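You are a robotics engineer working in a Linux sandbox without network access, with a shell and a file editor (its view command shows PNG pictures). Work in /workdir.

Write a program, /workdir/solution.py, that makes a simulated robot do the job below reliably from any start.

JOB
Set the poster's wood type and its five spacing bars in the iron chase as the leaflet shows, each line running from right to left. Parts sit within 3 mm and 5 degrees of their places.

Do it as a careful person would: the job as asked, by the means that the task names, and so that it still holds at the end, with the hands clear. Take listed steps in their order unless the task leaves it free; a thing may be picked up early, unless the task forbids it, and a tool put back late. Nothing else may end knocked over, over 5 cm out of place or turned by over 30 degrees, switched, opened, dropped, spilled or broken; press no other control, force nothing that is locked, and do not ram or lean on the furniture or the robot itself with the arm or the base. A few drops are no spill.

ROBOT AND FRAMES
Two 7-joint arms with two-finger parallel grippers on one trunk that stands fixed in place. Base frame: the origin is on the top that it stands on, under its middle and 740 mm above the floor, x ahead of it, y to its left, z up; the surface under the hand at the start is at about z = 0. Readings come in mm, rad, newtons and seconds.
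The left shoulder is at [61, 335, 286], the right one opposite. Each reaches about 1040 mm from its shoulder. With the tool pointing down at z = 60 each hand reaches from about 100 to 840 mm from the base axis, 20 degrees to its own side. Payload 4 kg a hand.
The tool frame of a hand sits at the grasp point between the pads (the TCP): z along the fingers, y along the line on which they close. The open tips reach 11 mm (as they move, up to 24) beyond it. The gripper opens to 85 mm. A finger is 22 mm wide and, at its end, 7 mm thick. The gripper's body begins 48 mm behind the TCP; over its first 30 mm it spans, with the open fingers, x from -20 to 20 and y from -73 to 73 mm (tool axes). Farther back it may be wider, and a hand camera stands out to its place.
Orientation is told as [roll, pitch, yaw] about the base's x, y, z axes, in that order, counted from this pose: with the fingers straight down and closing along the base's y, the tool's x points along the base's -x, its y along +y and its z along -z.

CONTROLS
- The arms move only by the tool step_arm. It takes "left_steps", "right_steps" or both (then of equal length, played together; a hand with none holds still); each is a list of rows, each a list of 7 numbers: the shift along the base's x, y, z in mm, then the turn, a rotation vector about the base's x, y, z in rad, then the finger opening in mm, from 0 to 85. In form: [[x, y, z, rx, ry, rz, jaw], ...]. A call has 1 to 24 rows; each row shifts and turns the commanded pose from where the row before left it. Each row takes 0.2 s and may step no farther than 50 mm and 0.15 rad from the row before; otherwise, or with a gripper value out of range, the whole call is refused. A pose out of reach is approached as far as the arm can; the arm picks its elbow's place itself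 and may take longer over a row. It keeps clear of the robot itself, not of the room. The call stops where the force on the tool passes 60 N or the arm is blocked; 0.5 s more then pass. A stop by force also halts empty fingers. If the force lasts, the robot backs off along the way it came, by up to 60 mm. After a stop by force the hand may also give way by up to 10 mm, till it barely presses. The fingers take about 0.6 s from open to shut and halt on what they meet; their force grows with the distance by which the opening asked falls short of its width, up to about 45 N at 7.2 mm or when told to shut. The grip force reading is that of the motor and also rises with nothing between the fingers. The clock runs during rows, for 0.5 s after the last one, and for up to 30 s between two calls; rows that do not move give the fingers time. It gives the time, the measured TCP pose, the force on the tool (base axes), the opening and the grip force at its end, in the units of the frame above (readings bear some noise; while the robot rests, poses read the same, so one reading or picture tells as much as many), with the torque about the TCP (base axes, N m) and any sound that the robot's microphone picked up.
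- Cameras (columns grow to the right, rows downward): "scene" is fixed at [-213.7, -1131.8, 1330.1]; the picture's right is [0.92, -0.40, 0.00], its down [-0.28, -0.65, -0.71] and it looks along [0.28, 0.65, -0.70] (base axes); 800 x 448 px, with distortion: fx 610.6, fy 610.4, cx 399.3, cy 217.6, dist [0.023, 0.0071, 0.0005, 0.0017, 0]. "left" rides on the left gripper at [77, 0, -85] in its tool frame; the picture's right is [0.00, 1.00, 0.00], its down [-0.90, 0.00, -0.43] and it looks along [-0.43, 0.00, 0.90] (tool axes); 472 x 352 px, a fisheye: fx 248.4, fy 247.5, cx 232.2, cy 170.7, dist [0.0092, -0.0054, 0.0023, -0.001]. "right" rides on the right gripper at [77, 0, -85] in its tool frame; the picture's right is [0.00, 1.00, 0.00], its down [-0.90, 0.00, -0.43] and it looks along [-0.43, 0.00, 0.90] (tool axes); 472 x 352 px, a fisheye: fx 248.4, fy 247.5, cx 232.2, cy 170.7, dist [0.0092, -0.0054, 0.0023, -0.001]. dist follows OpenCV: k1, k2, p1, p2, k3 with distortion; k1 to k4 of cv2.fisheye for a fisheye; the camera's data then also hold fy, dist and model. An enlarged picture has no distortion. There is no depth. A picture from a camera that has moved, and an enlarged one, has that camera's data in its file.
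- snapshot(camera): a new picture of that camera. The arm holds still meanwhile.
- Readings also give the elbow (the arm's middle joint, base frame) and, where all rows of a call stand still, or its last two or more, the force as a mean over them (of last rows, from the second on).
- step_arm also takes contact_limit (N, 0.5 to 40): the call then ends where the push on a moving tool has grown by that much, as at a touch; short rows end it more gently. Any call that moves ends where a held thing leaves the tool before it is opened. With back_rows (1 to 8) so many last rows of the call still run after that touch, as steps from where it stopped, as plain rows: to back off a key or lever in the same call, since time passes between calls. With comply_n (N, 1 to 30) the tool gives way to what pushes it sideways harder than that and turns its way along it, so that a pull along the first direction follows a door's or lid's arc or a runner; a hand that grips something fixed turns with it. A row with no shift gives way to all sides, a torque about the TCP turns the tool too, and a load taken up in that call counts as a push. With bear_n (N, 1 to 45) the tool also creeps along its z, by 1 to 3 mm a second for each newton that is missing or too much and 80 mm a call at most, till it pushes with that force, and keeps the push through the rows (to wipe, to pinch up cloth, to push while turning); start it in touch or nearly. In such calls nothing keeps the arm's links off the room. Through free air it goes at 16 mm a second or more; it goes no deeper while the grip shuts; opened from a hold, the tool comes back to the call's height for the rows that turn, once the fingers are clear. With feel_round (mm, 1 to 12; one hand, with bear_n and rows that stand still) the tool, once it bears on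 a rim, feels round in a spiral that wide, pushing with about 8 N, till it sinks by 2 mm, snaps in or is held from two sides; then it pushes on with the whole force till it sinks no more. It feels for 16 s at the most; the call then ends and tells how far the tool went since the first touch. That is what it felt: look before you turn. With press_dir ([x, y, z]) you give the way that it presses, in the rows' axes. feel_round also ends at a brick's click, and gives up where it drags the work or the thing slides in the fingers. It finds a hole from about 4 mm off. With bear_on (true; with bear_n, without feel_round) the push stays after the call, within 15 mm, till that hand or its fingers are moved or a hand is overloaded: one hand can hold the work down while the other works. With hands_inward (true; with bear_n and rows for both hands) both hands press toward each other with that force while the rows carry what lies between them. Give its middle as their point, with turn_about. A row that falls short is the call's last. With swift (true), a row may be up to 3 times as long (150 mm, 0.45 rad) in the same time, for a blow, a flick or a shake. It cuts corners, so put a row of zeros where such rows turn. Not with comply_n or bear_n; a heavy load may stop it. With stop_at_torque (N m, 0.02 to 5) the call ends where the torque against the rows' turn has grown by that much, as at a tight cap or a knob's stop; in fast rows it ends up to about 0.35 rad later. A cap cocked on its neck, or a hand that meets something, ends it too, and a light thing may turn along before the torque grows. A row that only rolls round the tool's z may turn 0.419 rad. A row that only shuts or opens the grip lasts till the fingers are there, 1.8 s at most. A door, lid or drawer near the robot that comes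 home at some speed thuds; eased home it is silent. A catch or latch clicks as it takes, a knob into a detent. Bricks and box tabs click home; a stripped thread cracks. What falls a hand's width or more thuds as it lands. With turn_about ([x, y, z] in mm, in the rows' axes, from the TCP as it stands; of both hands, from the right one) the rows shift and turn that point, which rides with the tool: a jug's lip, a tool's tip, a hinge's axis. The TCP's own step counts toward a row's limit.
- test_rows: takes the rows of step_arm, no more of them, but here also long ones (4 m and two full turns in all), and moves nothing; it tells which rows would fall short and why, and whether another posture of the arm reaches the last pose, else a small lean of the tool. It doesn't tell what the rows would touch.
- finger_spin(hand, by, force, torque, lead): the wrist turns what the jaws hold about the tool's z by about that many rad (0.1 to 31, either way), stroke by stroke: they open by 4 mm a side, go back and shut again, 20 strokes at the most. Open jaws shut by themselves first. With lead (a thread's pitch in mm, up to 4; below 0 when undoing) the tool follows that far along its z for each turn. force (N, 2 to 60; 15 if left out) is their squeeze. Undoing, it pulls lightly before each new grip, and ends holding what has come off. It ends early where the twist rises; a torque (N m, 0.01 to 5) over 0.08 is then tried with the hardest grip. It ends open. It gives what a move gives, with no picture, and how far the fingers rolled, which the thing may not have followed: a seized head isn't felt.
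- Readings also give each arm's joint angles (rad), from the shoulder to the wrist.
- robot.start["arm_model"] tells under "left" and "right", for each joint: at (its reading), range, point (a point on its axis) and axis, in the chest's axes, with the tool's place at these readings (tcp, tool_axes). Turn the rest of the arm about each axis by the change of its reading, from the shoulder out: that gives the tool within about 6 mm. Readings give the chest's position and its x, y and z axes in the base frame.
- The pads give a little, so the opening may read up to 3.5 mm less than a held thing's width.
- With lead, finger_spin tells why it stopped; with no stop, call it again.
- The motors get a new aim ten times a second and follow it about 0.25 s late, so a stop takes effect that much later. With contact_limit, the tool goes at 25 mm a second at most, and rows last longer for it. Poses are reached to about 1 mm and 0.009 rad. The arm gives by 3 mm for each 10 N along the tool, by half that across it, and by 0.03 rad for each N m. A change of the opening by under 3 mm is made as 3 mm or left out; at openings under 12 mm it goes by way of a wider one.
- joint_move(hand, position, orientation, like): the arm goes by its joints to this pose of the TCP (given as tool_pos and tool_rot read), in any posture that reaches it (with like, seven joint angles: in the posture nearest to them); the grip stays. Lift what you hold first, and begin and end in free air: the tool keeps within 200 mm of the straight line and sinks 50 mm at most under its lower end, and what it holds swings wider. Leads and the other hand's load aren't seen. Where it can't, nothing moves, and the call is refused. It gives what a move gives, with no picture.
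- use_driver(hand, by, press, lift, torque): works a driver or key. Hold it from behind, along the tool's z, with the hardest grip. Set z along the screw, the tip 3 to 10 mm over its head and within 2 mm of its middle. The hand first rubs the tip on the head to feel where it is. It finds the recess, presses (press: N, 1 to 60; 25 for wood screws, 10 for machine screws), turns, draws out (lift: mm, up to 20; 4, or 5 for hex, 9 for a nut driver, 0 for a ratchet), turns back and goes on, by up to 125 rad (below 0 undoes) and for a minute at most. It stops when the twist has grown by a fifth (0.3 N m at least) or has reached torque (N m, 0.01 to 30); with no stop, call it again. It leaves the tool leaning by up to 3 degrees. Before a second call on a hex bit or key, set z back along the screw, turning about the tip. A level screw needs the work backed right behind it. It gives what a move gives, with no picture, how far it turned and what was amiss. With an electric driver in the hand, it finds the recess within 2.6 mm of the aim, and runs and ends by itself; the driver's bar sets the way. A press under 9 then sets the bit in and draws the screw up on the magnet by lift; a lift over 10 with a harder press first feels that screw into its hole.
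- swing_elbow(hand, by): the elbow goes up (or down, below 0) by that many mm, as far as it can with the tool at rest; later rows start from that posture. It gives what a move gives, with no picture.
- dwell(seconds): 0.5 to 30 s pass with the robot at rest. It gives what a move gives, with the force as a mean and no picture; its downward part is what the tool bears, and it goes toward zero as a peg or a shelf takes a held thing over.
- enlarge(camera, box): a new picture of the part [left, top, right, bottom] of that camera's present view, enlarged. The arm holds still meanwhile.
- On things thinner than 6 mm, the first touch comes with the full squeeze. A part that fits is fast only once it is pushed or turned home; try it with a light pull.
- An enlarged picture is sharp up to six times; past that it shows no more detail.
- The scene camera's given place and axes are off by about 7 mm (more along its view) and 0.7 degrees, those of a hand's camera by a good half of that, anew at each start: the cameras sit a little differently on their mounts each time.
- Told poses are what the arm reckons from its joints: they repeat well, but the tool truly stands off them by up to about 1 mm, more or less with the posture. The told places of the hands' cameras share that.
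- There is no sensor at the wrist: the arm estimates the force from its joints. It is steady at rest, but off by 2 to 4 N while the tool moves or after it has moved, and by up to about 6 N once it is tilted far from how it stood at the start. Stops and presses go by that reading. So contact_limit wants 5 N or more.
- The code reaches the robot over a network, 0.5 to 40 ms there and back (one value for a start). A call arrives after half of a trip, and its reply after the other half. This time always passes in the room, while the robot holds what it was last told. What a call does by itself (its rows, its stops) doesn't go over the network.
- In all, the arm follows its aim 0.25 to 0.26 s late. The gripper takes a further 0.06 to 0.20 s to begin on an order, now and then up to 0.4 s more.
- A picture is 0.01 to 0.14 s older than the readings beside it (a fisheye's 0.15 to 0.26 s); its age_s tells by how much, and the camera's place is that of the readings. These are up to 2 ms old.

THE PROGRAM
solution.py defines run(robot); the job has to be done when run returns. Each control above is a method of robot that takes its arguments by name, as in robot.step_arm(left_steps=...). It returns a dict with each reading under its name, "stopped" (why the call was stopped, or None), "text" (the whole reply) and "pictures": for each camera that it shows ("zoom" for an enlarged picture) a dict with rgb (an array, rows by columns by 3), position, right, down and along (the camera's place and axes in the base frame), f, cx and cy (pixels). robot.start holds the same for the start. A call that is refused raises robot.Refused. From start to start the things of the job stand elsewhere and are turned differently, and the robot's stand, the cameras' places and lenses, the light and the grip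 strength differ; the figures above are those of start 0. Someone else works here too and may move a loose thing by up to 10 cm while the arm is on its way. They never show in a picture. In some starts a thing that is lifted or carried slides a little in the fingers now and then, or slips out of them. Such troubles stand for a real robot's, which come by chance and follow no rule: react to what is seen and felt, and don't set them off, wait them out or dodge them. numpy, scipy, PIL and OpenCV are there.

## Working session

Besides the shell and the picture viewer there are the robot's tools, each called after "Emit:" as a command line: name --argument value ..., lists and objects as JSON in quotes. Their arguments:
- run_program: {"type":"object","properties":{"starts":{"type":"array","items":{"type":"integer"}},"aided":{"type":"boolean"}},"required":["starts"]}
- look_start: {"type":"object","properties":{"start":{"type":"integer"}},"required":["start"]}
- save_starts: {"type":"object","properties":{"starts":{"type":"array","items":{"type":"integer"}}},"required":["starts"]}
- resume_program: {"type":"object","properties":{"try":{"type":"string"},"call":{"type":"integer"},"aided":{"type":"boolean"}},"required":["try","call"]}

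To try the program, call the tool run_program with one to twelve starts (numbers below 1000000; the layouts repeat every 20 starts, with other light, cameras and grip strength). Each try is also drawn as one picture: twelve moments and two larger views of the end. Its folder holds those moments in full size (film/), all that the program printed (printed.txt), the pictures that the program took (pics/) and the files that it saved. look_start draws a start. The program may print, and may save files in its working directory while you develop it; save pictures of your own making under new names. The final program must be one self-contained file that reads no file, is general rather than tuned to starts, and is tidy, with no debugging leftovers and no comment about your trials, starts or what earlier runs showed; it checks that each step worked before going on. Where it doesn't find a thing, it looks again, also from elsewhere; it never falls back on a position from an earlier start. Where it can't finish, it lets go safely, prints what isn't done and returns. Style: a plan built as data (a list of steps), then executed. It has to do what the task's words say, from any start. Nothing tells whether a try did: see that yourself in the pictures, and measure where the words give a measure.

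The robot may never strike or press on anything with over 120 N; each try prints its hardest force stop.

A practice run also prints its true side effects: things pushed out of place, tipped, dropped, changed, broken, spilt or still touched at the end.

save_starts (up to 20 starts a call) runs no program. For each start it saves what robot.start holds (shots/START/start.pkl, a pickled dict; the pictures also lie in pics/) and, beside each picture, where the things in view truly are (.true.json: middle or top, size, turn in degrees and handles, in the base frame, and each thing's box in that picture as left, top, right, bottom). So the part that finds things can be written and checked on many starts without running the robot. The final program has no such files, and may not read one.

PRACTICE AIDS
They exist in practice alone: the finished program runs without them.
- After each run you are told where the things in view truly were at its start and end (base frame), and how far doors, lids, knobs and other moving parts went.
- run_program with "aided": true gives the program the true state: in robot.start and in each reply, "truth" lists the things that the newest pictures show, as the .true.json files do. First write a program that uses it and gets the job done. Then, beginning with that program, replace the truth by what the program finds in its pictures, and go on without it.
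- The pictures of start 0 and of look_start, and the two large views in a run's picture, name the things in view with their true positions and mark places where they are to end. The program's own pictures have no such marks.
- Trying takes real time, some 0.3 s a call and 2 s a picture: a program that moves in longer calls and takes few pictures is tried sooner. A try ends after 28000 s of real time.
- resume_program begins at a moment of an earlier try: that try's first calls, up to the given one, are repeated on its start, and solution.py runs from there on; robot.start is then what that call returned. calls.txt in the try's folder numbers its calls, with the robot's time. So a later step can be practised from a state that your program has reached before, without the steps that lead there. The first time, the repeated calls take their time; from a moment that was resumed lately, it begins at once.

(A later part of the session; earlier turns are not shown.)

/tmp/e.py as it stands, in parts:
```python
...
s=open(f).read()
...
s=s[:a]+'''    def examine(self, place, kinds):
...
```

```bash
cd /workdir && cat src/60_job.py
```

```text
# ---------------------------------------------------------------- the job

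TOUCH = 6.0                     # N
SQUEEZE = 8.0                   # the jaws are told to close by this much past a part's width
GOOD = 0.75                     # the share of the job's tolerance beyond which a set part is corrected
TRIES = 24                      # actions and setbacks allowed for one step
HIGH = 150.0                    # a TCP at this height clears anything on the board


class Job(Bench):
    def __init__(self, robot):
        super().__init__()
        self.robot = robot
        self.arms = [Arm(robot, side) for side in ("left", "right")]
        self.busy = None
        self.calibrated = set()
        self.surveys = 0
        self.vain_searches = 0
        self.tries = Counter()
        self.doubted = []           # parts that a close look didn't confirm
        self.vouched = set()        # steps whose parts were confirmed from several close views
        self.last_held = None       # where a part was when it was last in a hand
        self.random = np.random.default_rng(0)

    # ------------------------------------------------------------ sharing the bench

    def stand_by(self, arm):
        arm.travel(level(*(arm.shoulder[:2] + (300, 0)), HIGH, -2), HIGH)

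    def park(self, arm):
        heading = np.sign(arm.shoulder[1]) * 1.2
        x, y = arm.shoulder[:2] + 390 * np.array([np.cos(heading), np.sin(heading)])
        if np.linalg.norm(arm.tool[:2, 3] - (x, y)) > 60:
            self.stand_by(arm)
            arm.travel(level(x, y, HIGH + 50, heading - 2), HIGH)

    def use(self, arm):
        """Give this arm the bench; the other one stands aside."""
        if self.busy is not arm:
            self.busy = next(other for other in self.arms if other is not arm)
            self.park(self.busy)
            self.busy = arm
            self.stand_by(arm)
            arm.unwind()
        return arm

    def busy_first(self):
        return sorted(self.arms, key=lambda arm: arm is not self.busy)

    # ------------------------------------------------------------ looking

    def overview(self):
        """Pictures of the whole work area; each survey takes them from other places."""
        shift = (0, 60, -60)[self.surveys % 3]
        self.surveys += 1
        shots = []
        for arm in self.busy_first():
            self.use(arm)
            arm.jaw = OPEN
            for y in np.sign(arm.shoulder[1]) * np.array([430, 260, 90]) + shift:
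                arm.travel(arm.looking_from((350, y, 305), -np.pi / 2, 0.2), HIGH)
                shots.append(arm.shoot([(x, y + dy, 0) for x in (120, 300, 490) for dy in (-125, 110)]))
        return shots

    def survey(self):
        """Find the board, the chase and all parts anew."""
        shots = self.overview()
        chase = find_chase([shot.view() for shot in shots], SIZE["board"][2])
        if chase is None:
            raise Trouble("the chase isn't in view")
        turned = self.chase is not None and abs(wrap(yaw_of(chase) - yaw_of(self.chase))) > np.pi / 2
        height = chase[2, 3] if self.chase is None else self.board_z
        self.chase = level(chase[0, 3], chase[1, 3], height, yaw_of(chase) + np.pi * turned)
        for arm in self.busy_first():
            if arm not in self.calibrated:
                self.calibrate(self.use(arm))
                self.calibrated.add(arm)
        unseen = self.inspect(self.busy) if self.placed else []
        views = [shot.view() for shot in shots]
        self.list_parts(views)
        while self.missing() and self.search(views):
            pass
        for step in reversed(unseen):
            if not self.strays():       # else a stray may merely hide it
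                self.last_held = Part(step.kind, self.chase @ self.placed.pop(step))
                if self.missing():
                    self.search(views)
        self.vain_searches = self.vain_searches + 1 if self.missing() else 0
        if 0 < self.vain_searches < 3 and not self.strays():
            raise Trouble(f"not found: {', '.join(self.missing())}")

    def list_parts(self, views):
        """The parts that stand on the board, with those known from before that are now half hidden."""
        self.board = find_board(views, self.board_z) if self.board is None else self.board
        if self.board is None:
            raise Trouble("the board isn't in view")
        before = [part for part in self.loose if part not in self.doubted and self.stands_on_board(part)]
        self.loose = [part for part in find_parts(views, self.ground.box, [box_of("chase", self.chase)])
                      if not any(other.kind == part.kind and np.linalg.norm(other.middle - part.middle) < 4
                                 for other in self.doubted)]
        self.doubted = []
        for part in before:
            if part.kind in self.missing() and not any(overlap(part.box, other.box, -3) for other in self.loose):
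                if any(fit_part(view, part.kind, part.pose, (1.5, 1.5, 1, 0.002, 0.002, 0.02)).quality > 0.45
                       for view in best_views(views, part.kind, part.pose)):
                    self.loose.append(part)

    def look_round(self, place, radius):
        """Slanting pictures of a place from several sides."""
        frame = [(place[0] + x, place[1] + y, self.board_z + 15) for x in (-radius, radius) for y in (-radius, radius)]
        views = []
        for arm in sorted(self.arms, key=lambda arm: abs(np.linalg.norm((place - arm.shoulder)[:2]) - 430)):
            yaws = np.arctan2(*(place - arm.shoulder)[1::-1]) - np.array([1.1, 2.5, 3.8, 5.1])
            poses = [arm.looking_from(carry(level(*place[:2], 0, yaw), (-125, 0, 240)), yaw, -0.1) for yaw in yaws]
            if len(views) < 3 and any(arm.reaches(pose) for pose in poses):
                self.use(arm).jaw = OPEN
                arm.rise(HIGH)
                for pose in filter(arm.can_follow, poses):
                    arm.travel(pose, HIGH - 20)
                    views.append(arm.shoot(frame).view())
        return views

    def examine(self, place, kinds):
        """The part of one of these kinds that close views show about a place, however it lies, or None."""
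        radius = 75 if all(kind in GLYPHS for kind in kinds) else 115
        clues = [Clues(view, self) for view in self.look_round(place, radius)]
        if len(clues) < 3:
            return None
        rating, part = max((find_stray(clues, self, kind, self.random) for kind in kinds), key=lambda pair: pair[0])
        if rating > FOUND - 0.06 and np.linalg.norm((part.middle - place)[:2]) > 45:
            clues += [Clues(view, self) for view in self.look_round(part.middle, radius)]
            rating, part = find_stray(clues, self, part.kind, self.random)
        self.facing(part)
        if self.stands_in_chase(part) or self.stands_on_board(part):
            part.pose = level(*part.pose[:2, 3], self.board_z + CHASE_FLOOR * self.over_chase(part), yaw_of(part.pose))
        return part if rating > FOUND else None

    def search(self, overview):
        """Look closely for a missing part where it was last held, and where the overview shows something unknown."""
        kinds = sorted(set(self.missing()))
        places = oddities([Clues(view, self) for view in overview], self)
        if self.last_held and self.last_held.kind in kinds:
            hint = self.last_held.middle
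            places = [hint] + [place for place in places if np.linalg.norm((place - hint)[:2]) > 40]
        for place in places:
            if part := self.examine(place, kinds):
                self.adopt(part)
                return True
        return False

    def adopt(self, part):
        """Take note of a found part: as set, where it stands at the next free place for it, else as loose."""
        step = self.free_step(part.kind)
        pose = inverse(self.chase) @ part.pose
        near = np.linalg.norm(pose[:2, 3] - (step.x, step.y)) < (3 if part.kind in GLYPHS else STANDOFF + 6)
        if near and self.stands_in_chase(part) and abs(yaw_of(pose)) < 0.08:
            self.placed[step] = pose
            self.vouched.add(step)
        else:
            self.loose.append(part)

    def vantage(self, arm, turn=0.0, pitch=0.0):
        """A pose from which the camera sees the whole chase past the fingers."""
        flats = [self.chase @ level(0, 0, 0, turn + flip) for flip in (0, np.pi)]
        poses = [arm.looking_from(carry(flat, (-70 + 150 * pitch, 0, 270)), yaw_of(flat), pitch) for flat in flats]
        return min(poses, key=lambda pose: abs(arm.roll(pose) - 2.2))

    def calibrate(self, arm):
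        """Find how the camera truly sits on the hand, from views of the chase and one touch of its floor."""
        given, seen = arm.mount, []

        def sight(points, spread):
            shot = arm.shoot(points)
            view = shot.view()
            fit = fit_loose(view, "chase", self.chase, (spread, spread, 1.5 * spread, 0.01, 0.01, 0.02))
            if fit.quality < 0.8:
                raise Trouble("the chase isn't where it was")
            seen.append((shot.tool, inverse(view.pose) @ fit.pose))
            self.chase = upright(fit.pose)

        def solve(floor=None):
            def misfit(x):
                mount, chase = given @ pose_of(x[:3], x[3:6]), level(*x[6:])
                errors = [inverse(chase) @ tool @ mount @ sighting for tool, sighting in seen]
                felt = (seen[-1][0] @ mount @ seen[-1][1])[2, 3] + CHASE_FLOOR - floor if floor else 0.0
                return np.concatenate([e[:3, 3] / 0.5 for e in errors] + [turn_of(e) / 0.002 for e in errors]
                                      + [[felt / 0.1], x[:3] / 5, x[3:6] / 0.015])

            solution = least_squares(misfit, np.r_[np.zeros(6), self.chase[:3, 3], yaw_of(self.chase)])
            if np.abs(solution.fun).max() > 6:
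                raise Trouble("the views of the chase don't agree")
            arm.mount = given @ pose_of(solution.x[:3], solution.x[3:6])
            self.chase = level(*solution.x[6:])

        arm.jaw = OPEN
        for turn, pitch in ((-np.pi / 2, 0), (-np.pi / 4, 0), (0, 0.4), (0, 0)):
            arm.travel(self.vantage(arm, turn, pitch), HIGH)
            sight(around("chase", self.chase, 16), 6)
        solve()
        over = level(*self.chase[:3, 3], yaw_of(arm.aim))
        arm.jaw = TYPE_LENGTH
        arm.move(raised(over, 50))
        if arm.move(raised(over, 14), pace=2, touch=TOUCH):
            raise Trouble("the chase's floor wasn't felt")
        floor = arm.tool[2, 3] - tip_reach(arm.opening)
        arm.move(raised(over, 75), rest=2)
        sight(None, 1.2)
        solve(floor)

    def fit_chase(self, view, spread, boxes=(), riders=()):
        """Where this picture shows the chase."""
        fit = fit_part(view, "chase", self.chase, spread, self.boxes()[4:] + list(boxes), riders=riders)
        if fit.quality < 0.65:
            raise Trouble("the chase isn't where it was")
        self.chase = upright(fit.pose)
        return fit.pose

    def inspect(self, arm):
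        """Look at the chase from above and measure all that has been set in it. Returns what doesn't show."""
        arm.travel(self.vantage(arm), self.clear_height())
        arm.set_jaw(OPEN)
        view = arm.shoot(around("chase", self.chase, 8)).view()
        chase = self.fit_chase(view, (2.5, 2.5, 1.5, 0.005, 0.005, 0.015))
        unseen = []
        for step, pose in self.placed.items():
            guesses = [chase @ level(pose[0, 3] + shift, pose[1, 3], CHASE_FLOOR, yaw_of(pose))
                       for shift in ((0, -3, 3) if step.kind in GLYPHS else (0,))]
            fit = best_of([fit_part(view, step.kind, guess, (2, 2, 0.1, 0.001, 0.001, 0.03), self.chase_boxes(step))
                           for guess in guesses])
            if fit.quality > 0.62:
                self.placed[step] = inverse(chase) @ fit.pose
            elif step not in self.vouched:
                unseen.append(step)
        return unseen

    def look_in_hand(self, grip):
        """Measure how the part sits between the fingers. False where it doesn't show there."""
        arm, kind = grip.arm, grip.kind
        guess = arm.tool @ inverse(grip.hold)
        view = arm.shoot(around(kind, guess, 10)).view()
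        closing = np.abs(grip.hold[:3, 1]) > 0.7
        # A block may sink in the fingers as it is carried. How low a bar hangs, the picture can't tell.
        shifts, turn = ((1.5, 1.5, 1.5), 0.03) if kind in GLYPHS else ((1.5, 1.5, 0.3), 0.01)
        slides = ((0, 1), (4, 2), (8, 2)) if kind in GLYPHS and arm.holding else ((0, 1),)
        fits = []
        for sunk, widen in slides:
            spread = np.r_[np.where(closing, 0.8, np.multiply(shifts, widen)), np.where(closing, turn, 0.006) * widen]
            fits.append(fit_part(view, kind, raised(guess, -sunk), spread))
        fit = best_of(fits)
        if fit.quality > 0.55:
            grip.hold = inverse(fit.pose) @ arm.tool
        return fit.quality > 0.55

    # ------------------------------------------------------------ taking and putting down

    def facing(self, part):
        """A part that looks the same both ways round is taken the way that needs the least turn."""
        if part.kind in SYMMETRIC and abs(wrap(yaw_of(part.pose) - yaw_of(self.chase))) > np.pi / 2:
            part.pose = part.pose @ level(0, 0, 0, np.pi)

    @staticmethod
    def backed_off(tool, by):
        """The pose drawn back as nearly upward as the plane of the pads allows."""
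        way = np.cross(tool[:3, 1], np.cross((0, 0, 1), tool[:3, 1]))
        return pose_of(by * way / np.linalg.norm(way)) @ tool

    def carry_height(self, grip, *tools):
        """The TCP's height for carrying a part, turned as at these poses."""
        tools += tuple(upright(tool) for tool in tools if tilt_of(tool) > 0.6)
        return self.clear_height(max(tool[2, 3] - corners_of(box_of(grip.kind, tool @ inverse(grip.hold)))[:, 2].min()
                                     + 10 * tilt_of(tool) for tool in tools))

    def take(self, part, grip):
        """Look at the part from close by, grip it and lift it."""
        arm = self.use(grip.arm)
        arm.jaw = grip.width + 14
        arm.travel(self.backed_off(part.pose @ grip.hold, 60), self.clear_height(30))
        if not part.searched:
            view, others = arm.shoot(around(part.kind, part.pose, 12)).view(), self.boxes(part)
            fit = fit_loose(view, part.kind, part.pose, (3, 3, 1, 0.003, 0.003, 0.04), others)
            if fit.quality < 0.65 or part.kind in GLYPHS and likeness(view, part.kind, fit.pose, others) < 0.75:
                self.doubted.append(part)
                raise Trouble(f"the {part.kind} isn't where it was")
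            part.pose = upright(fit.pose)
        tool = part.pose @ grip.hold
        arm.jaw = grip.width + grip.play
        arm.move(self.backed_off(tool, 26))
        if not arm.move(tool, pace=5, touch=TOUCH + 2) and np.linalg.norm((arm.tool - tool)[:3, 3]) > 1.5:
< truncated lines 289-302 >
...@ grip.hold
        height = self.carry_height(grip, take, put)
        self.use(grip.arm).rise(height)
        return grip.arm.can_follow(*way_between(grip.arm.aim, take, height), *way_between(take, put, height))

    def put_down(self, grip, spot):
        arm = grip.arm
        tool = spot @ grip.hold
        arm.travel(raised(tool, 16), self.carry_height(grip, arm.tool, tool))
        arm.move(raised(tool, -4), pace=2, touch=TOUCH)
        self.last_held = Part(grip.kind, spot)
        self.loose.append(self.last_held)
        arm.let_go(10)
        arm.move(self.backed_off(arm.aim, 45), pace=20)

    def resting_places(self, part):
        """Lists of poses to put a part down in, the most useful first: ready to be set, upright, lying."""
        step = self.free_step(part.kind)
        spots = self.free_spots(part)
        if self.tries[step] > 3:
            self.random.shuffle(spots)
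        standing, *lying = rests_of(part.kind)
        with self.ignoring(part):
            ready = [spot for spot in spots if abs(wrap(yaw_of(spot) - yaw_of(self.chase))) < 0.1
                     and any(any(self.setting_grips(arm, step, Part(part.kind, spot))) for arm in self.arms)]
        return ready, [spot @ standing for spot in spots], [spot @ rest for spot in spots[:24] for rest in lying]

    def move_aside(self, part):
        """Move a part to a free spot on the board, turning it upright as far as one grip allows."""
        def cost(grip):
            variety = self.random.uniform(0, 0.5) if part.searched else 0
            return round(tilt_of(part.pose @ grip.hold), 1) + 0.2 * (grip.arm is not self.busy) + variety

        choices = [sorted(self.moving_grips(arm, part), key=cost) for arm in self.arms]
        choices = sorted(filter(None, choices), key=lambda grips: cost(grips[0]))
        for spots in self.resting_places(part):
            for grips in choices:
                plans = ((grip, spot) for grip in grips
                         for spot in islice((spot for spot in spots if self.can_put(grip, spot, part)), 3))
                for grip, spot in islice(plans, 15):
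                    if self.can_carry(part, grip, spot):
                        self.take(part, grip)
                        self.put_down(grip, spot)
                        return
        self.drag_clear(part)

    def graspable(self, part):
        return any(any(self.moving_grips(arm, part)) for arm in self.arms)

    def drag_clear(self, part):
        """Press the shut fingers on a part that is hemmed in, and slide it to where a grip reaches it."""
        with self.ignoring(part):
            ways = ((arm, tool, shift) for shift in self.lanes(part)
                    if self.graspable(Part(part.kind, pose_of(shift) @ part.pose))
                    for arm in self.busy_first() for tool in self.pressing_poses(arm, part, shift))
            arm, tool, shift = next(ways, (None, None, None))
        if arm is None:
            raise Trouble(f"no grip reaches the {part.kind}")
        self.use(arm).rise(self.clear_height())
        arm.set_jaw(0)
        arm.travel(at_least(tool, self.clear_height()), self.clear_height())
        if arm.move(raised(tool, -10), pace=2, touch=TOUCH):
            raise Trouble(f"the {part.kind} isn't where it was")
        pressing = raised(arm.aim, -1.5)
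        arm.move(pressing, pose_of(shift) @ pressing, pace=4, touch=3 * TOUCH)
        part.pose, part.searched = pose_of((arm.tool - pressing)[:3, 3] * (1, 1, 0)) @ part.pose, False
        self.last_held = part
        arm.rise(self.clear_height() + 10)
        arm.set_jaw(OPEN)

    # ------------------------------------------------------------ setting

    def hover(self, grip, over):
        """Hold the part over a pose in the chase; see it and the chase from there. Returns the chase's pose."""
        arm = grip.arm
        height = self.carry_height(grip, arm.tool)
        arm.travel(at_least(self.chase @ over @ grip.hold, height), height)
        if not self.look_in_hand(grip) or tilt_of(grip.hold) > 0.2:
            raise Trouble(f"the {grip.kind} has shifted in the fingers")
        held = box_of(grip.kind, arm.tool @ inverse(grip.hold))
        riders = [(other.kind, pose) for other, pose in self.placed.items()]
        return self.fit_chase(arm.shoot().view(), (1.5, 1.5, 1, 0.003, 0.003, 0.008), [held], riders)

    def lower_bar(self, step, grip):
        """Lower a bar, one end first, a finger's thickness short of its place. False where it caught."""
        arm, toward = grip.arm, np.array(step.toward, float)
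        lengthwise = np.array([abs(toward[1]), abs(toward[0]), 0])
        length = SIZE[step.kind] @ lengthwise
        ends = (-CHASE_WELL[1] / 2, CHASE_WELL[1] / 2) if step.kind == "short bar" else self.room_for(step)[:2]
        play = np.clip((ends[1] - ends[0] - length) / 2, 0.3, 1.0)
        centre = np.r_[(step.x, step.y) - STANDOFF * toward, CHASE_FLOOR] + lengthwise * np.mean(ends)
        chase = self.hover(grip, pose_of(centre))
        hinge = pose_of(lengthwise * length / 2)

        def tool(shift, height, slope=0.0):
            dipped = hinge @ pose_of(turn=np.cross((0, 0, 1), lengthwise) * slope) @ inverse(hinge)
            return chase @ pose_of(centre + lengthwise * shift + (0, 0, height)) @ dipped @ grip.hold

        slope, rim = 8 / length, SIZE["chase"][2] - CHASE_FLOOR
        arm.move(tool(-2.5, rim + 3, slope))
        arm.settle(tool(-2.5, rim + 3, slope), 0.5)
        way = tool(-2.5, rim - 4, slope), tool(play, rim - 4, slope), tool(play, rim - 4), tool(0, 8)
        return arm.move(*way, pace=2, touch=TOUCH + 3) and self.seat(step, grip, chase, tool(0, -1))

    def lower_type(self, step, grip):
        """Lower a block a little clear of its neighbours, then close it up. False where it caught."""
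        arm, half = grip.arm, SIZE[step.kind][0] / 2
        left, right, on_left = self.room_for(step)
        x = min(step.x + step.bias, right - half + 0.3)
        between_bars = any(other.kind == "long bar" and 0 < step.y - other.y < LINE_Y + 1 for other in self.placed)
        y, clear_y = (step.y + GAP, 0) if between_bars else (step.y + 0.3, -2)
        snug = x - half - left < 3.5
        if snug:
            x = (left + right) / 2 if on_left in GLYPHS else max(right - half - 0.2, left + half + 1)
        clear_x = 0 if snug and on_left in GLYPHS else -2
        chase = self.hover(grip, level(x, y, CHASE_FLOOR))

        def tool(offset_x, offset_y, height):
            return chase @ level(x + offset_x, y + offset_y, CHASE_FLOOR + height) @ grip.hold

        tips = corners_of(gripper_boxes(inverse(chase) @ tool(0, 0, 0), grip.width)[1])[:, 2].min()
        lowest = max(-0.5, CHASE_FLOOR + SIZE["long bar"][2] + 0.3 - tips)
        # Where a bar is close on the left, the block closes up to the right before it comes down beside that bar.
        way = [tool(clear_x, clear_y, BAR + 2), tool(0, clear_y, BAR + 2)] if snug else []
        way += [tool(0 if snug else clear_x, clear_y, lowest + 1.5)]
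        arm.move(tool(clear_x, clear_y, TYPE_HEIGHT + 1))
        arm.settle(tool(clear_x, clear_y, TYPE_HEIGHT + 1))
        if not arm.move(*way, pace=2 if snug else 3, touch=TOUCH):
            return False
        arm.move(tool(0, 0, lowest + 1.5), pace=1, touch=TOUCH + 3)
        return self.seat(step, grip, chase, tool(0, 0, lowest))

    def seat(self, step, grip, chase, tool):
        """Lower the part the last bit, let go and lift the fingers clear. False where it didn't go down."""
        arm = grip.arm
        arm.move(tool, pace=1.5, touch=TOUCH)
        pose = inverse(chase) @ arm.tool @ inverse(grip.hold)
        if pose[2, 3] > CHASE_FLOOR + (7 if step.kind in GLYPHS else 5):
            return False
        self.placed[step] = pose
        arm.let_go(5)
        arm.move(raised(arm.aim, 24), pace=10)
        return True

    def set_part(self, step, grip):
        """Bring the held part into the chase; where it catches, lift it and look again."""
        arm = grip.arm
        for _ in range(3):
            if (self.lower_type if step.kind in GLYPHS else self.lower_bar)(step, grip):
                return
            arm.rise(self.carry_height(grip, arm.tool), pace=8)
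        raise Trouble(f"the {step.kind} catches on the way in")

    def push_home(self, step):
        """Slide a bar to its place with the edges of both open fingers. False where they have no room."""
        toward, spread, back = np.array([*step.toward, 0.0]), 64.0, (BAR + PAD_WIDTH) / 2
        now = self.placed[step][:3, 3] * (1, 1, 0)
        home = now + toward * (toward[:2] @ ((step.x, step.y) - now[:2]) + (2 if step.x == step.y == 0 else 1) * GAP)
        start = now - toward * (back + 3.5)

        def tool(point, height, yaw):
            return self.chase @ level(point[0], point[1], CHASE_FLOOR + height + tip_reach(spread), yaw)

        yaws = np.arctan2(*step.toward[::-1]) + np.array([0, np.pi])
        ways = [(arm, yaw) for arm in self.busy_first()
                for yaw in sorted(yaws, key=lambda yaw: abs(arm.roll(tool(start, 0, yaw)) - arm.roll(arm.aim)))
                if arm.reaches(tool(start, 3, yaw), tool(home - toward * back, 3, yaw), tool(start, 40, yaw))
                and self.free_for(tool(start, 3, yaw), (spread,))]
        if not ways:
            return False
        arm, yaw = ways[0]
        self.use(arm).rise(self.clear_height())
        arm.jaw = spread
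        arm.travel(tool(start, TYPE_HEIGHT + 4, yaw), self.clear_height())
        if not arm.move(tool(start, 3, yaw), pace=5, touch=TOUCH + 2):
            raise Trouble(f"a finger met something beside the {step.kind}")
        arm.move(tool(home - toward * (back - 1.5), 3, yaw), pace=2, touch=2 * TOUCH)
        reached = carry(inverse(self.chase), arm.tool[:3, 3]) + toward * back
        self.placed[step] = level(*(now + toward * (toward @ (reached - now)))[:2], CHASE_FLOOR)
        arm.move(tool(reached - toward * (back + 4), 3, yaw), rest=1)
        arm.move(raised(arm.aim, TYPE_HEIGHT + 4))
        return True

    def correct(self, step):
        """Push a bar on that stopped short; take anything else out, to be set again."""
        short = np.dot(step.toward, (step.x, step.y) - self.placed[step][:2, 3])
        if step.kind not in GLYPHS and short > 1.5 and self.push_home(step):
            return
        part = Part(step.kind, self.chase @ self.placed.pop(step), searched=True)
        if step not in self.vouched:
            self.last_held = part
            part = self.examine(part.middle, [step.kind]) or part
        self.loose.append(part)
        self.vouched.discard(step)
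        if not self.graspable(part):
            self.placed[step] = inverse(self.chase) @ self.loose.pop().pose
            self.tries[step] = TRIES

    def choose(self, step):
        """A part for this step, with a grip that takes it straight to its place if there is one."""
        parts = [part for part in self.loose if part.kind == step.kind]
        if not parts:
            raise Trouble(f"no {step.kind} is in view")
        vary = 50 * max(self.tries[step] - 3, 0)        # after setbacks, other grips get their turn
        options = []
        for part, arm in product(parts, self.arms):
            self.facing(part)
            options += [(cost + 60 * (arm is not self.busy) + self.random.uniform(0, vary), part, grip)
                        for cost, grip in self.setting_grips(arm, step, part)]
        for _, part, grip in sorted(options, key=lambda option: option[0]):
            if self.can_carry(part, grip, self.chase @ step.slot):
                return part, grip
        return parts[self.tries[step] % len(parts)], None

    def work_on(self, step):
        """Take the next action toward having this step done."""
        if self.strays():
            self.move_aside(max(self.strays(), key=lambda part: part.middle[2]))
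            self.recover()
            self.survey()
            return
        if step in self.placed:
            self.correct(step)
        else:
            part, grip = self.choose(step)
            if grip is None:
                self.move_aside(part)
                return
            self.take(part, grip)
            self.set_part(step, grip)
            if step.kind not in GLYPHS:
                self.push_home(step)
        unseen = self.inspect(self.busy)
        if unseen:
            raise Trouble(f"not seen in the chase: {', '.join(map(str, unseen))}")

    # ------------------------------------------------------------ carrying out the plan

    def recover(self):
        """Get the busy hand empty and clear of everything."""
        arm = self.busy
        if arm is None:
            return
        if arm.lost:
            self.last_held, arm.lost = arm.lost, None
        grip = arm.holding
        if grip:
            arm.rise(self.carry_height(grip, arm.tool), pace=10)
            held = Part(grip.kind, arm.tool @ inverse(grip.hold))
            spots = [spot for spots in self.resting_places(held) for spot in spots if self.can_put(grip, spot, None)]
            if not spots:
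                raise Trouble(f"there is no room to put the {grip.kind} down")
            self.put_down(grip, spots[0])
        elif arm.opening > 12:
            arm.set_jaw(max(arm.jaw, arm.opening + 5))
        with suppress(Trouble):
            clear = self.backed_off(arm.aim, 30 * (arm.aim[2, 3] < 80))
            arm.move(clear, at_least(clear, HIGH - 20), upright(at_least(clear, HIGH)), pace=20)
        arm.unwind()

    def next_step(self):
        """The first step of the plan that isn't done. A set part that can't be bettered is left as it is."""
        return next((step for step in PLAN if step not in self.placed
                     or self.error(step) > GOOD and self.tries[step] < TRIES - 6), None)

    def execute(self):
        troubled = True
        while (step := self.next_step()) and self.tries[step] < TRIES:
            self.tries[step] += 1
            try:
                if troubled:
                    self.recover()
                    self.survey()
                    troubled = False
                else:
                    self.work_on(step)
            except (Trouble, self.robot.Refused) as trouble:
                print(f"{step}: {trouble}")
                troubled = True

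    def finish(self):
        """Let go, stand clear and tell what isn't done."""
        for action in (self.recover, *(partial(self.park, arm) for arm in self.busy_first())):
            try:
                action()
            except Trouble as trouble:
                print(trouble)
        undone = [str(step) for step in PLAN if step not in self.placed or self.error(step) > 1]
        print("Not done: " + ", ".join(undone) if undone else "All parts are set.")


def run(robot):
    job = Job(robot)
    try:
        job.execute()
    finally:
        job.finish()
```

```bash
cd /workdir && cp solution.py /workdir/dev/solution_final_v1.py && md5sum solution.py
```

```text
a73c1be93e6fba4e4477ad694694fbec  solution.py
```

Emit:
run_program --starts '[100,121,142,163,184,205]'

```text
start 100: the program ran to its end; ended at 1051 s after 684 calls; force stops 0; side effects: none; picture: runs/044_start100/film.png
truly, at the start (base frame, mm): iron type chase middle [260.0, 128.0, 23.0], turned -90.0 degrees; short spacing bar middle [285.0, 296.0, 20.0], turned -90.0 degrees; short spacing bar middle [285.0, -152.0, 20.0], turned -90.0 degrees; long spacing bar middle [385.0, 128.0, 20.0], turned -90.0 degrees; long spacing bar middle [433.0, 128.0, 20.0], turned -90.0 degrees; long spacing bar middle [180.0, -272.0, 20.0], turned -90.0 degrees; letter a block middle [250.0, -285.0, 24.0], turned -90.0 degrees; letter t block middle [327.0, 431.0, 24.0], turned -90.0 degrees; letter e block middle [327.0, 363.0, 24.0], turned -90.0 degrees; letter l block middle [250.0, -217.0, 24.0], turned -90.0 degrees; letter i block middle [404.0, -285.0, 24.0], turned -90.0 degrees; letter e block middle [250.0, 431.0, 24.0], turned -90.0 degrees; letter r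 block middle [250.0, 363.0, 24.0], turned -90.0 degrees; letter o block middle [327.0, -217.0, 24.0], turned -90.0 degrees; letter u block middle [404.0, 363.0, 24.0], turned -90.0 degrees; letter v block middle [250.0, -353.0, 24.0], turned -90.0 degrees
truly, at the end (base frame, mm): iron type chase middle [260.0, 128.0, 23.0], turned -90.0 degrees; short spacing bar middle [260.0, 228.0, 25.0], turned -90.0 degrees; short spacing bar middle [260.0, 27.0, 25.0], turned -90.0 degrees; long spacing bar middle [322.0, 128.0, 25.0], turned -90.0 degrees; long spacing bar middle [198.0, 127.0, 25.0], turned -90.0 degrees; long spacing bar middle [261.0, 128.0, 25.0], turned -90.0 degrees; letter a block middle [291.0, 52.0, 29.0], turned -90.0 degrees; letter t block middle [291.0, 83.0, 29.0], turned -90.0 degrees; letter e block middle [291.0, 109.0, 29.0], turned -90.0 degrees; letter l block middle [291.0, 135.0, 29.0], turned -90.0 degrees; letter i block middle [291.0, 157.0, 29.0], turned -90.0 degrees; letter e block middle [229.0, 138.0, 29.0], turned -89.0 degrees; letter r block middle [230.0, 166.0, 29.0], turned -90.0 degrees; letter o block middle [229.0, 51.0, 29.0], turned -90.0 degrees; letter u block middle [230.0, 80.0, 29.0], turned -90.0 degrees; letter v block middle [229.0, 109.0, 29.0], turned -90.0 degrees
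short bar at (100, 0): a finger met something beside the short bar
E at (-11, -31): the E slipped out of the fingers
T at (-66, -31): the T slipped out of the fingers
All parts are set.

start 121: the program ran to its end; ended at 948 s after 647 calls; force stops 0; side effects: none; picture: runs/044_start121/film.png
truly, at the start (base frame, mm): iron type chase middle [260.0, 128.0, 23.0], turned -90.0 degrees; short spacing bar middle [285.0, 296.0, 20.0], turned -90.0 degrees; short spacing bar middle [285.0, -152.0, 20.0], turned -90.0 degrees; long spacing bar middle [385.0, 128.0, 20.0], turned -90.0 degrees; long spacing bar middle [433.0, 128.0, 20.0], turned -90.0 degrees; long spacing bar middle [180.0, -272.0, 20.0], turned -90.0 degrees; letter a block middle [250.0, -285.0, 24.0], turned -90.0 degrees; letter t block middle [327.0, 431.0, 24.0], turned -90.0 degrees; letter e block middle [327.0, 363.0, 24.0], turned -90.0 degrees; letter l block middle [250.0, -217.0, 24.0], turned -90.0 degrees; letter i block middle [404.0, -285.0, 24.0], turned -90.0 degrees; letter e block middle [250.0, 431.0, 24.0], turned -90.0 degrees; letter r block middle [250.0, 363.0, 24.0], turned -90.0 degrees; letter o block middle [327.0, -217.0, 24.0], turned -90.0 degrees; letter u block middle [404.0, 363.0, 24.0], turned -90.0 degrees; letter v block middle [250.0, -353.0, 24.0], turned -90.0 degrees
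truly, at the end (base frame, mm): iron type chase middle [260.0, 128.0, 23.0], turned -90.0 degrees; short spacing bar middle [260.0, 228.0, 25.0], turned -90.0 degrees; short spacing bar middle [260.0, 27.0, 25.0], turned -90.0 degrees; long spacing bar middle [322.0, 128.0, 25.0], turned -90.0 degrees; long spacing bar middle [198.0, 128.0, 25.0], turned -90.0 degrees; long spacing bar middle [261.0, 128.0, 25.0], turned -90.0 degrees; letter a block middle [291.0, 53.0, 29.0], turned -90.0 degrees; letter t block middle [291.0, 83.0, 29.0], turned -90.0 degrees; letter e block middle [291.0, 110.0, 29.0], turned -90.0 degrees; letter l block middle [291.0, 136.0, 29.0], turned -90.0 degrees; letter i block middle [291.0, 156.0, 29.0], turned -90.0 degrees; letter e block middle [229.0, 138.0, 29.0], turned -90.0 degrees; letter r block middle [230.0, 165.0, 29.0], turned -90.0 degrees; letter o block middle [230.0, 51.0, 29.0], turned -90.0 degrees; letter u block middle [229.0, 80.0, 29.0], turned -90.0 degrees; letter v block middle [229.0, 109.0, 29.0], turned -90.0 degrees
long bar at (0, 0): the fingers didn't close on the long bar as planned
All parts are set.

start 142: the program ran to its end; ended at 893 s after 608 calls; force stops 0; side effects: none; picture: runs/044_start142/film.png
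truly, at the start (base frame, mm): iron type chase middle [260.0, 128.0, 23.0], turned -90.0 degrees; short spacing bar middle [285.0, 296.0, 20.0], turned -90.0 degrees; short spacing bar middle [285.0, -152.0, 20.0], turned -90.0 degrees; long spacing bar middle [385.0, 128.0, 20.0], turned -90.0 degrees; long spacing bar middle [433.0, 128.0, 20.0], turned -90.0 degrees; long spacing bar middle [180.0, -272.0, 20.0], turned -90.0 degrees; letter a block middle [250.0, -285.0, 24.0], turned -90.0 degrees; letter t block middle [327.0, 431.0, 24.0], turned -90.0 degrees; letter e block middle [327.0, 363.0, 24.0], turned -90.0 degrees; letter l block middle [250.0, -217.0, 24.0], turned -90.0 degrees; letter i block middle [404.0, -285.0, 24.0], turned -90.0 degrees; letter e block middle [250.0, 431.0, 24.0], turned -90.0 degrees; letter r block middle [250.0, 363.0, 24.0], turned -90.0 degrees; letter o block middle [327.0, -217.0, 24.0], turned -90.0 degrees; letter u block middle [404.0, 363.0, 24.0], turned -90.0 degrees; letter v block middle [250.0, -353.0, 24.0], turned -90.0 degrees
truly, at the end (base frame, mm): iron type chase middle [260.0, 128.0, 23.0], turned -90.0 degrees; short spacing bar middle [260.0, 228.0, 25.0], turned -90.0 degrees; short spacing bar middle [260.0, 27.0, 25.0], turned -90.0 degrees; long spacing bar middle [322.0, 128.0, 25.0], turned -90.0 degrees; long spacing bar middle [198.0, 127.0, 25.0], turned -90.0 degrees; long spacing bar middle [261.0, 128.0, 25.0], turned -90.0 degrees; letter a block middle [291.0, 52.0, 29.0], turned -90.0 degrees; letter t block middle [291.0, 83.0, 29.0], turned -90.0 degrees; letter e block middle [291.0, 109.0, 29.0], turned -90.0 degrees; letter l block middle [291.0, 135.0, 29.0], turned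 -90.0 degrees; letter i block middle [291.0, 156.0, 29.0], turned -90.0 degrees; letter e block middle [230.0, 138.0, 29.0], turned -90.0 degrees; letter r block middle [230.0, 165.0, 29.0], turned -90.0 degrees; letter o block middle [229.0, 50.0, 29.0], turned -90.0 degrees; letter u block middle [229.0, 79.0, 29.0], turned -90.0 degrees; letter v block middle [230.0, 109.0, 29.0], turned -90.0 degrees
All parts are set.

start 163: the program ran to its end; ended at 1067 s after 695 calls; force stops 0; side effects: none; picture: runs/044_start163/film.png
truly, at the start (base frame, mm): iron type chase middle [260.0, 128.0, 23.0], turned -90.0 degrees; short spacing bar middle [285.0, 296.0, 20.0], turned -90.0 degrees; short spacing bar middle [285.0, -152.0, 20.0], turned -90.0 degrees; long spacing bar middle [385.0, 128.0, 20.0], turned -90.0 degrees; long spacing bar middle [433.0, 128.0, 20.0], turned -90.0 degrees; long spacing bar middle [180.0, -272.0, 20.0], turned -90.0 degrees; letter a block middle [250.0, -285.0, 24.0], turned -90.0 degrees; letter t block middle [327.0, 431.0, 24.0], turned -90.0 degrees; letter e block middle [327.0, 363.0, 24.0], turned -90.0 degrees; letter l block middle [250.0, -217.0, 24.0], turned -90.0 degrees; letter i block middle [404.0, -285.0, 24.0], turned -90.0 degrees; letter e block middle [250.0, 431.0, 24.0], turned -90.0 degrees; letter r block middle [250.0, 363.0, 24.0], turned -90.0 degrees; letter o block middle [327.0, -217.0, 24.0], turned -90.0 degrees; letter u block middle [404.0, 363.0, 24.0], turned -90.0 degrees; letter v block middle [250.0, -353.0, 24.0], turned -90.0 degrees
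truly, at the end (base frame, mm): iron type chase middle [260.0, 128.0, 23.0], turned -90.0 degrees; short spacing bar middle [260.0, 228.0, 25.0], turned -90.0 degrees; short spacing bar middle [260.0, 27.0, 25.0], turned -90.0 degrees; long spacing bar middle [322.0, 128.0, 25.0], turned -90.0 degrees; long spacing bar middle [199.0, 128.0, 25.0], turned -90.0 degrees; long spacing bar middle [261.0, 128.0, 25.0], turned -90.0 degrees; letter a block middle [291.0, 52.0, 29.0], turned -90.0 degrees; letter t block middle [291.0, 83.0, 29.0], turned -90.0 degrees; letter e block middle [291.0, 109.0, 29.0], turned -90.0 degrees; letter l block middle [291.0, 135.0, 29.0], turned -90.0 degrees; letter i block middle [291.0, 156.0, 29.0], turned -90.0 degrees; letter e block middle [230.0, 138.0, 29.0], turned -90.0 degrees; letter r block middle [230.0, 165.0, 29.0], turned -90.0 degrees; letter o block middle [230.0, 50.0, 29.0], turned -90.0 degrees; letter u block middle [229.0, 80.0, 29.0], turned -90.0 degrees; letter v block middle [229.0, 109.0, 29.0], turned -90.0 degrees
long bar at (0, 61): the long bar slipped out of the fingers
O at (77, -31): the O slipped out of the fingers
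T at (-66, -31): the T slipped out of the fingers
All parts are set.

start 184: the program ran to its end; ended at 896 s after 606 calls; force stops 0; side effects: none; picture: runs/044_start184/film.png
truly, at the start (base frame, mm): iron type chase middle [260.0, 128.0, 23.0], turned -90.0 degrees; short spacing bar middle [285.0, 296.0, 20.0], turned -90.0 degrees; short spacing bar middle [285.0, -152.0, 20.0], turned -90.0 degrees; long spacing bar middle [385.0, 128.0, 20.0], turned -90.0 degrees; long spacing bar middle [433.0, 128.0, 20.0], turned -90.0 degrees; long spacing bar middle [180.0, -272.0, 20.0], turned -90.0 degrees; letter a block middle [250.0, -285.0, 24.0], turned -90.0 degrees; letter t block middle [327.0, 431.0, 24.0], turned -90.0 degrees; letter e block middle [327.0, 363.0, 24.0], turned -90.0 degrees; letter l block middle [250.0, -217.0, 24.0], turned -90.0 degrees; letter i block middle [404.0, -285.0, 24.0], turned -90.0 degrees; letter e block middle [250.0, 431.0, 24.0], turned -90.0 degrees; letter r block middle [250.0, 363.0, 24.0], turned -90.0 degrees; letter o block middle [327.0, -217.0, 24.0], turned -90.0 degrees; letter u block middle [404.0, 363.0, 24.0], turned -90.0 degrees; letter v block middle [250.0, -353.0, 24.0], turned -90.0 degrees
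truly, at the end (base frame, mm): iron type chase middle [260.0, 128.0, 23.0], turned -90.0 degrees; short spacing bar middle [260.0, 228.0, 25.0], turned -90.0 degrees; short spacing bar middle [260.0, 27.0, 25.0], turned -90.0 degrees; long spacing bar middle [322.0, 128.0, 25.0], turned -90.0 degrees; long spacing bar middle [199.0, 128.0, 25.0], turned -90.0 degrees; long spacing bar middle [261.0, 128.0, 25.0], turned -90.0 degrees; letter a block middle [291.0, 53.0, 29.0], turned -90.0 degrees; letter t block middle [291.0, 83.0, 29.0], turned -90.0 degrees; letter e block middle [291.0, 110.0, 29.0], turned -90.0 degrees; letter l block middle [291.0, 135.0, 29.0], turned -90.0 degrees; letter i block middle [291.0, 156.0, 29.0], turned -90.0 degrees; letter e block middle [229.0, 137.0, 29.0], turned -90.0 degrees; letter r block middle [229.0, 165.0, 29.0], turned -90.0 degrees; letter o block middle [230.0, 50.0, 29.0], turned -90.0 degrees; letter u block middle [230.0, 79.0, 29.0], turned -90.0 degrees; letter v block middle [230.0, 109.0, 29.0], turned -90.0 degrees
All parts are set.

start 205: the program ran to its end; ended at 945 s after 621 calls; force stops 0; side effects: none; picture: runs/044_start205/film.png
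truly, at the start (base frame, mm): iron type chase middle [260.0, 128.0, 23.0], turned -90.0 degrees; short spacing bar middle [285.0, 296.0, 20.0], turned -90.0 degrees; short spacing bar middle [285.0, -152.0, 20.0], turned -90.0 degrees; long spacing bar middle [385.0, 128.0, 20.0], turned -90.0 degrees; long spacing bar middle [433.0, 128.0, 20.0], turned -90.0 degrees; long spacing bar middle [180.0, -272.0, 20.0], turned -90.0 degrees; letter a block middle [250.0, -285.0, 24.0], turned -90.0 degrees; letter t block middle [327.0, 431.0, 24.0], turned -90.0 degrees; letter e block middle [327.0, 363.0, 24.0], turned -90.0 degrees; letter l block middle [250.0, -217.0, 24.0], turned -90.0 degrees; letter i block middle [404.0, -285.0, 24.0], turned -90.0 degrees; letter e block middle [250.0, 431.0, 24.0], turned -90.0 degrees; letter r block middle [250.0, 363.0, 24.0], turned -90.0 degrees; letter o block middle [327.0, -217.0, 24.0], turned -90.0 degrees; letter u block middle [404.0, 363.0, 24.0], turned -90.0 degrees; letter v block middle [250.0, -353.0, 24.0], turned -90.0 degrees
truly, at the end (base frame, mm): iron type chase middle [260.0, 128.0, 23.0], turned -90.0 degrees; short spacing bar middle [260.0, 228.0, 25.0], turned -90.0 degrees; short spacing bar middle [260.0, 27.0, 25.0], turned -90.0 degrees; long spacing bar middle [322.0, 128.0, 25.0], turned -90.0 degrees; long spacing bar middle [198.0, 128.0, 25.0], turned -90.0 degrees; long spacing bar middle [261.0, 128.0, 25.0], turned -90.0 degrees; letter a block middle [291.0, 52.0, 29.0], turned -90.0 degrees; letter t block middle [291.0, 83.0, 29.0], turned -90.0 degrees; letter e block middle [291.0, 110.0, 29.0], turned -90.0 degrees; letter l block middle [291.0, 135.0, 29.0], turned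 -90.0 degrees; letter i block middle [291.0, 156.0, 29.0], turned -90.0 degrees; letter e block middle [230.0, 138.0, 29.0], turned -90.0 degrees; letter r block middle [230.0, 165.0, 29.0], turned -90.0 degrees; letter o block middle [229.0, 51.0, 29.0], turned -90.0 degrees; letter u block middle [230.0, 80.0, 29.0], turned -90.0 degrees; letter v block middle [229.0, 109.0, 29.0], turned -90.0 degrees
long bar at (0, -61): a finger met something beside the long bar
All parts are set.
```

```bash
cd /workdir; ls runs/044_start100 runs/044_start100/film; ls runs/044_start100/pics | tail -5; python3 -c "
from PIL import Image
import glob
for f in sorted(glob.glob('runs/044_start100/film/*'))[-3:]+sorted(glob.glob('runs/044_start100/pics/*.png'))[-4:]:
    print(f, Image.open(f).size if f.endswith(('png','jpg')) else '')
"
```

```text
runs/044_start100:
calls.txt
film
film.png
pics
printed.txt
solution.py

runs/044_start100/film:
00_0s.png
01_39s.png
02_78s.png
03_122s.png
04_186s.png
05_260s.png
06_357s.png
07_493s.png
08_679s.png
09_807s.png
10_944s.png
11_1051s.png
722_zoom.png
723_right.json
723_right.png
732_zoom.json
732_zoom.png
runs/044_start100/film/09_807s.png (640, 400)
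runs/044_start100/film/10_944s.png (640, 400)
runs/044_start100/film/11_1051s.png (640, 400)
runs/044_start100/pics/719_zoom.png (472, 472)
runs/044_start100/pics/722_zoom.png (472, 472)
runs/044_start100/pics/723_right.png (472, 352)
runs/044_start100/pics/732_zoom.png (472, 472)
```

View /workdir/runs/044_start100/film.png

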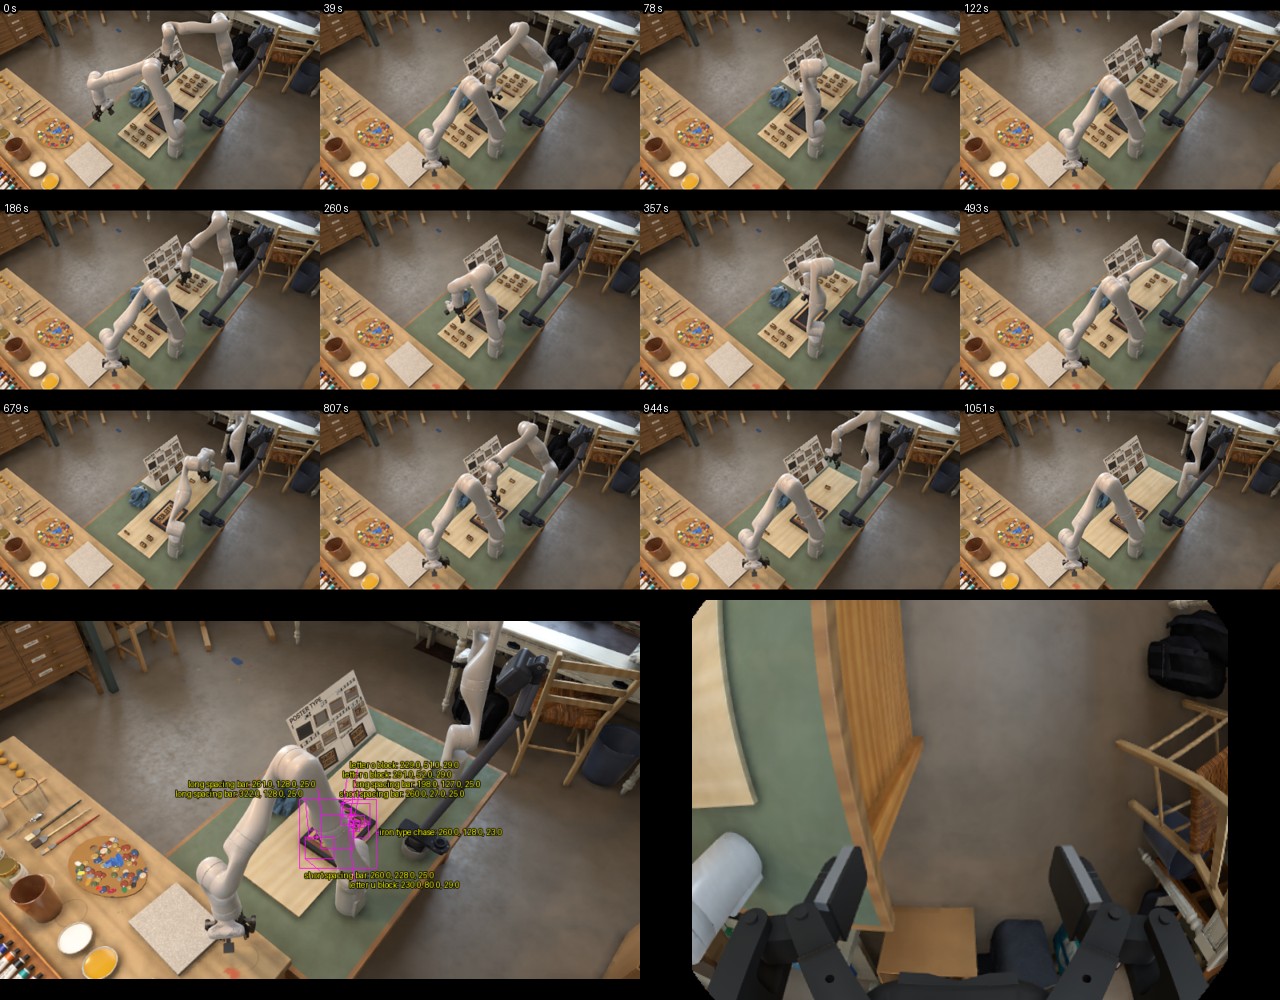

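```bash
cd /workdir && cat > dev/ends.py <<'EOF'
import sys, glob
from PIL import Image, ImageDraw
runs = [r for p in sys.argv[1:] for r in sorted(glob.glob(f'/workdir/runs/{p}*'))]
W = 620
sheet = Image.new('RGB', (W*3, W*((len(runs)+2)//3)))
for i, r in enumerate(runs):
    f = sorted(glob.glob(r+'/pics/*_zoom.png'), key=lambda s: int(s.split('/')[-1].split('_')[0]))[-1]
    im = Image.open(f).convert('RGB').resize((W, W), Image.LANCZOS)
    ImageDraw.Draw(im).text((5,5), r.split('/')[-1], fill='yellow')
    sheet.paste(im, (W*(i%3), W*(i//3)))
sheet.save('/tmp/ends.png')
EOF
python3 dev/ends.py 044
```

```text
(no output)
```

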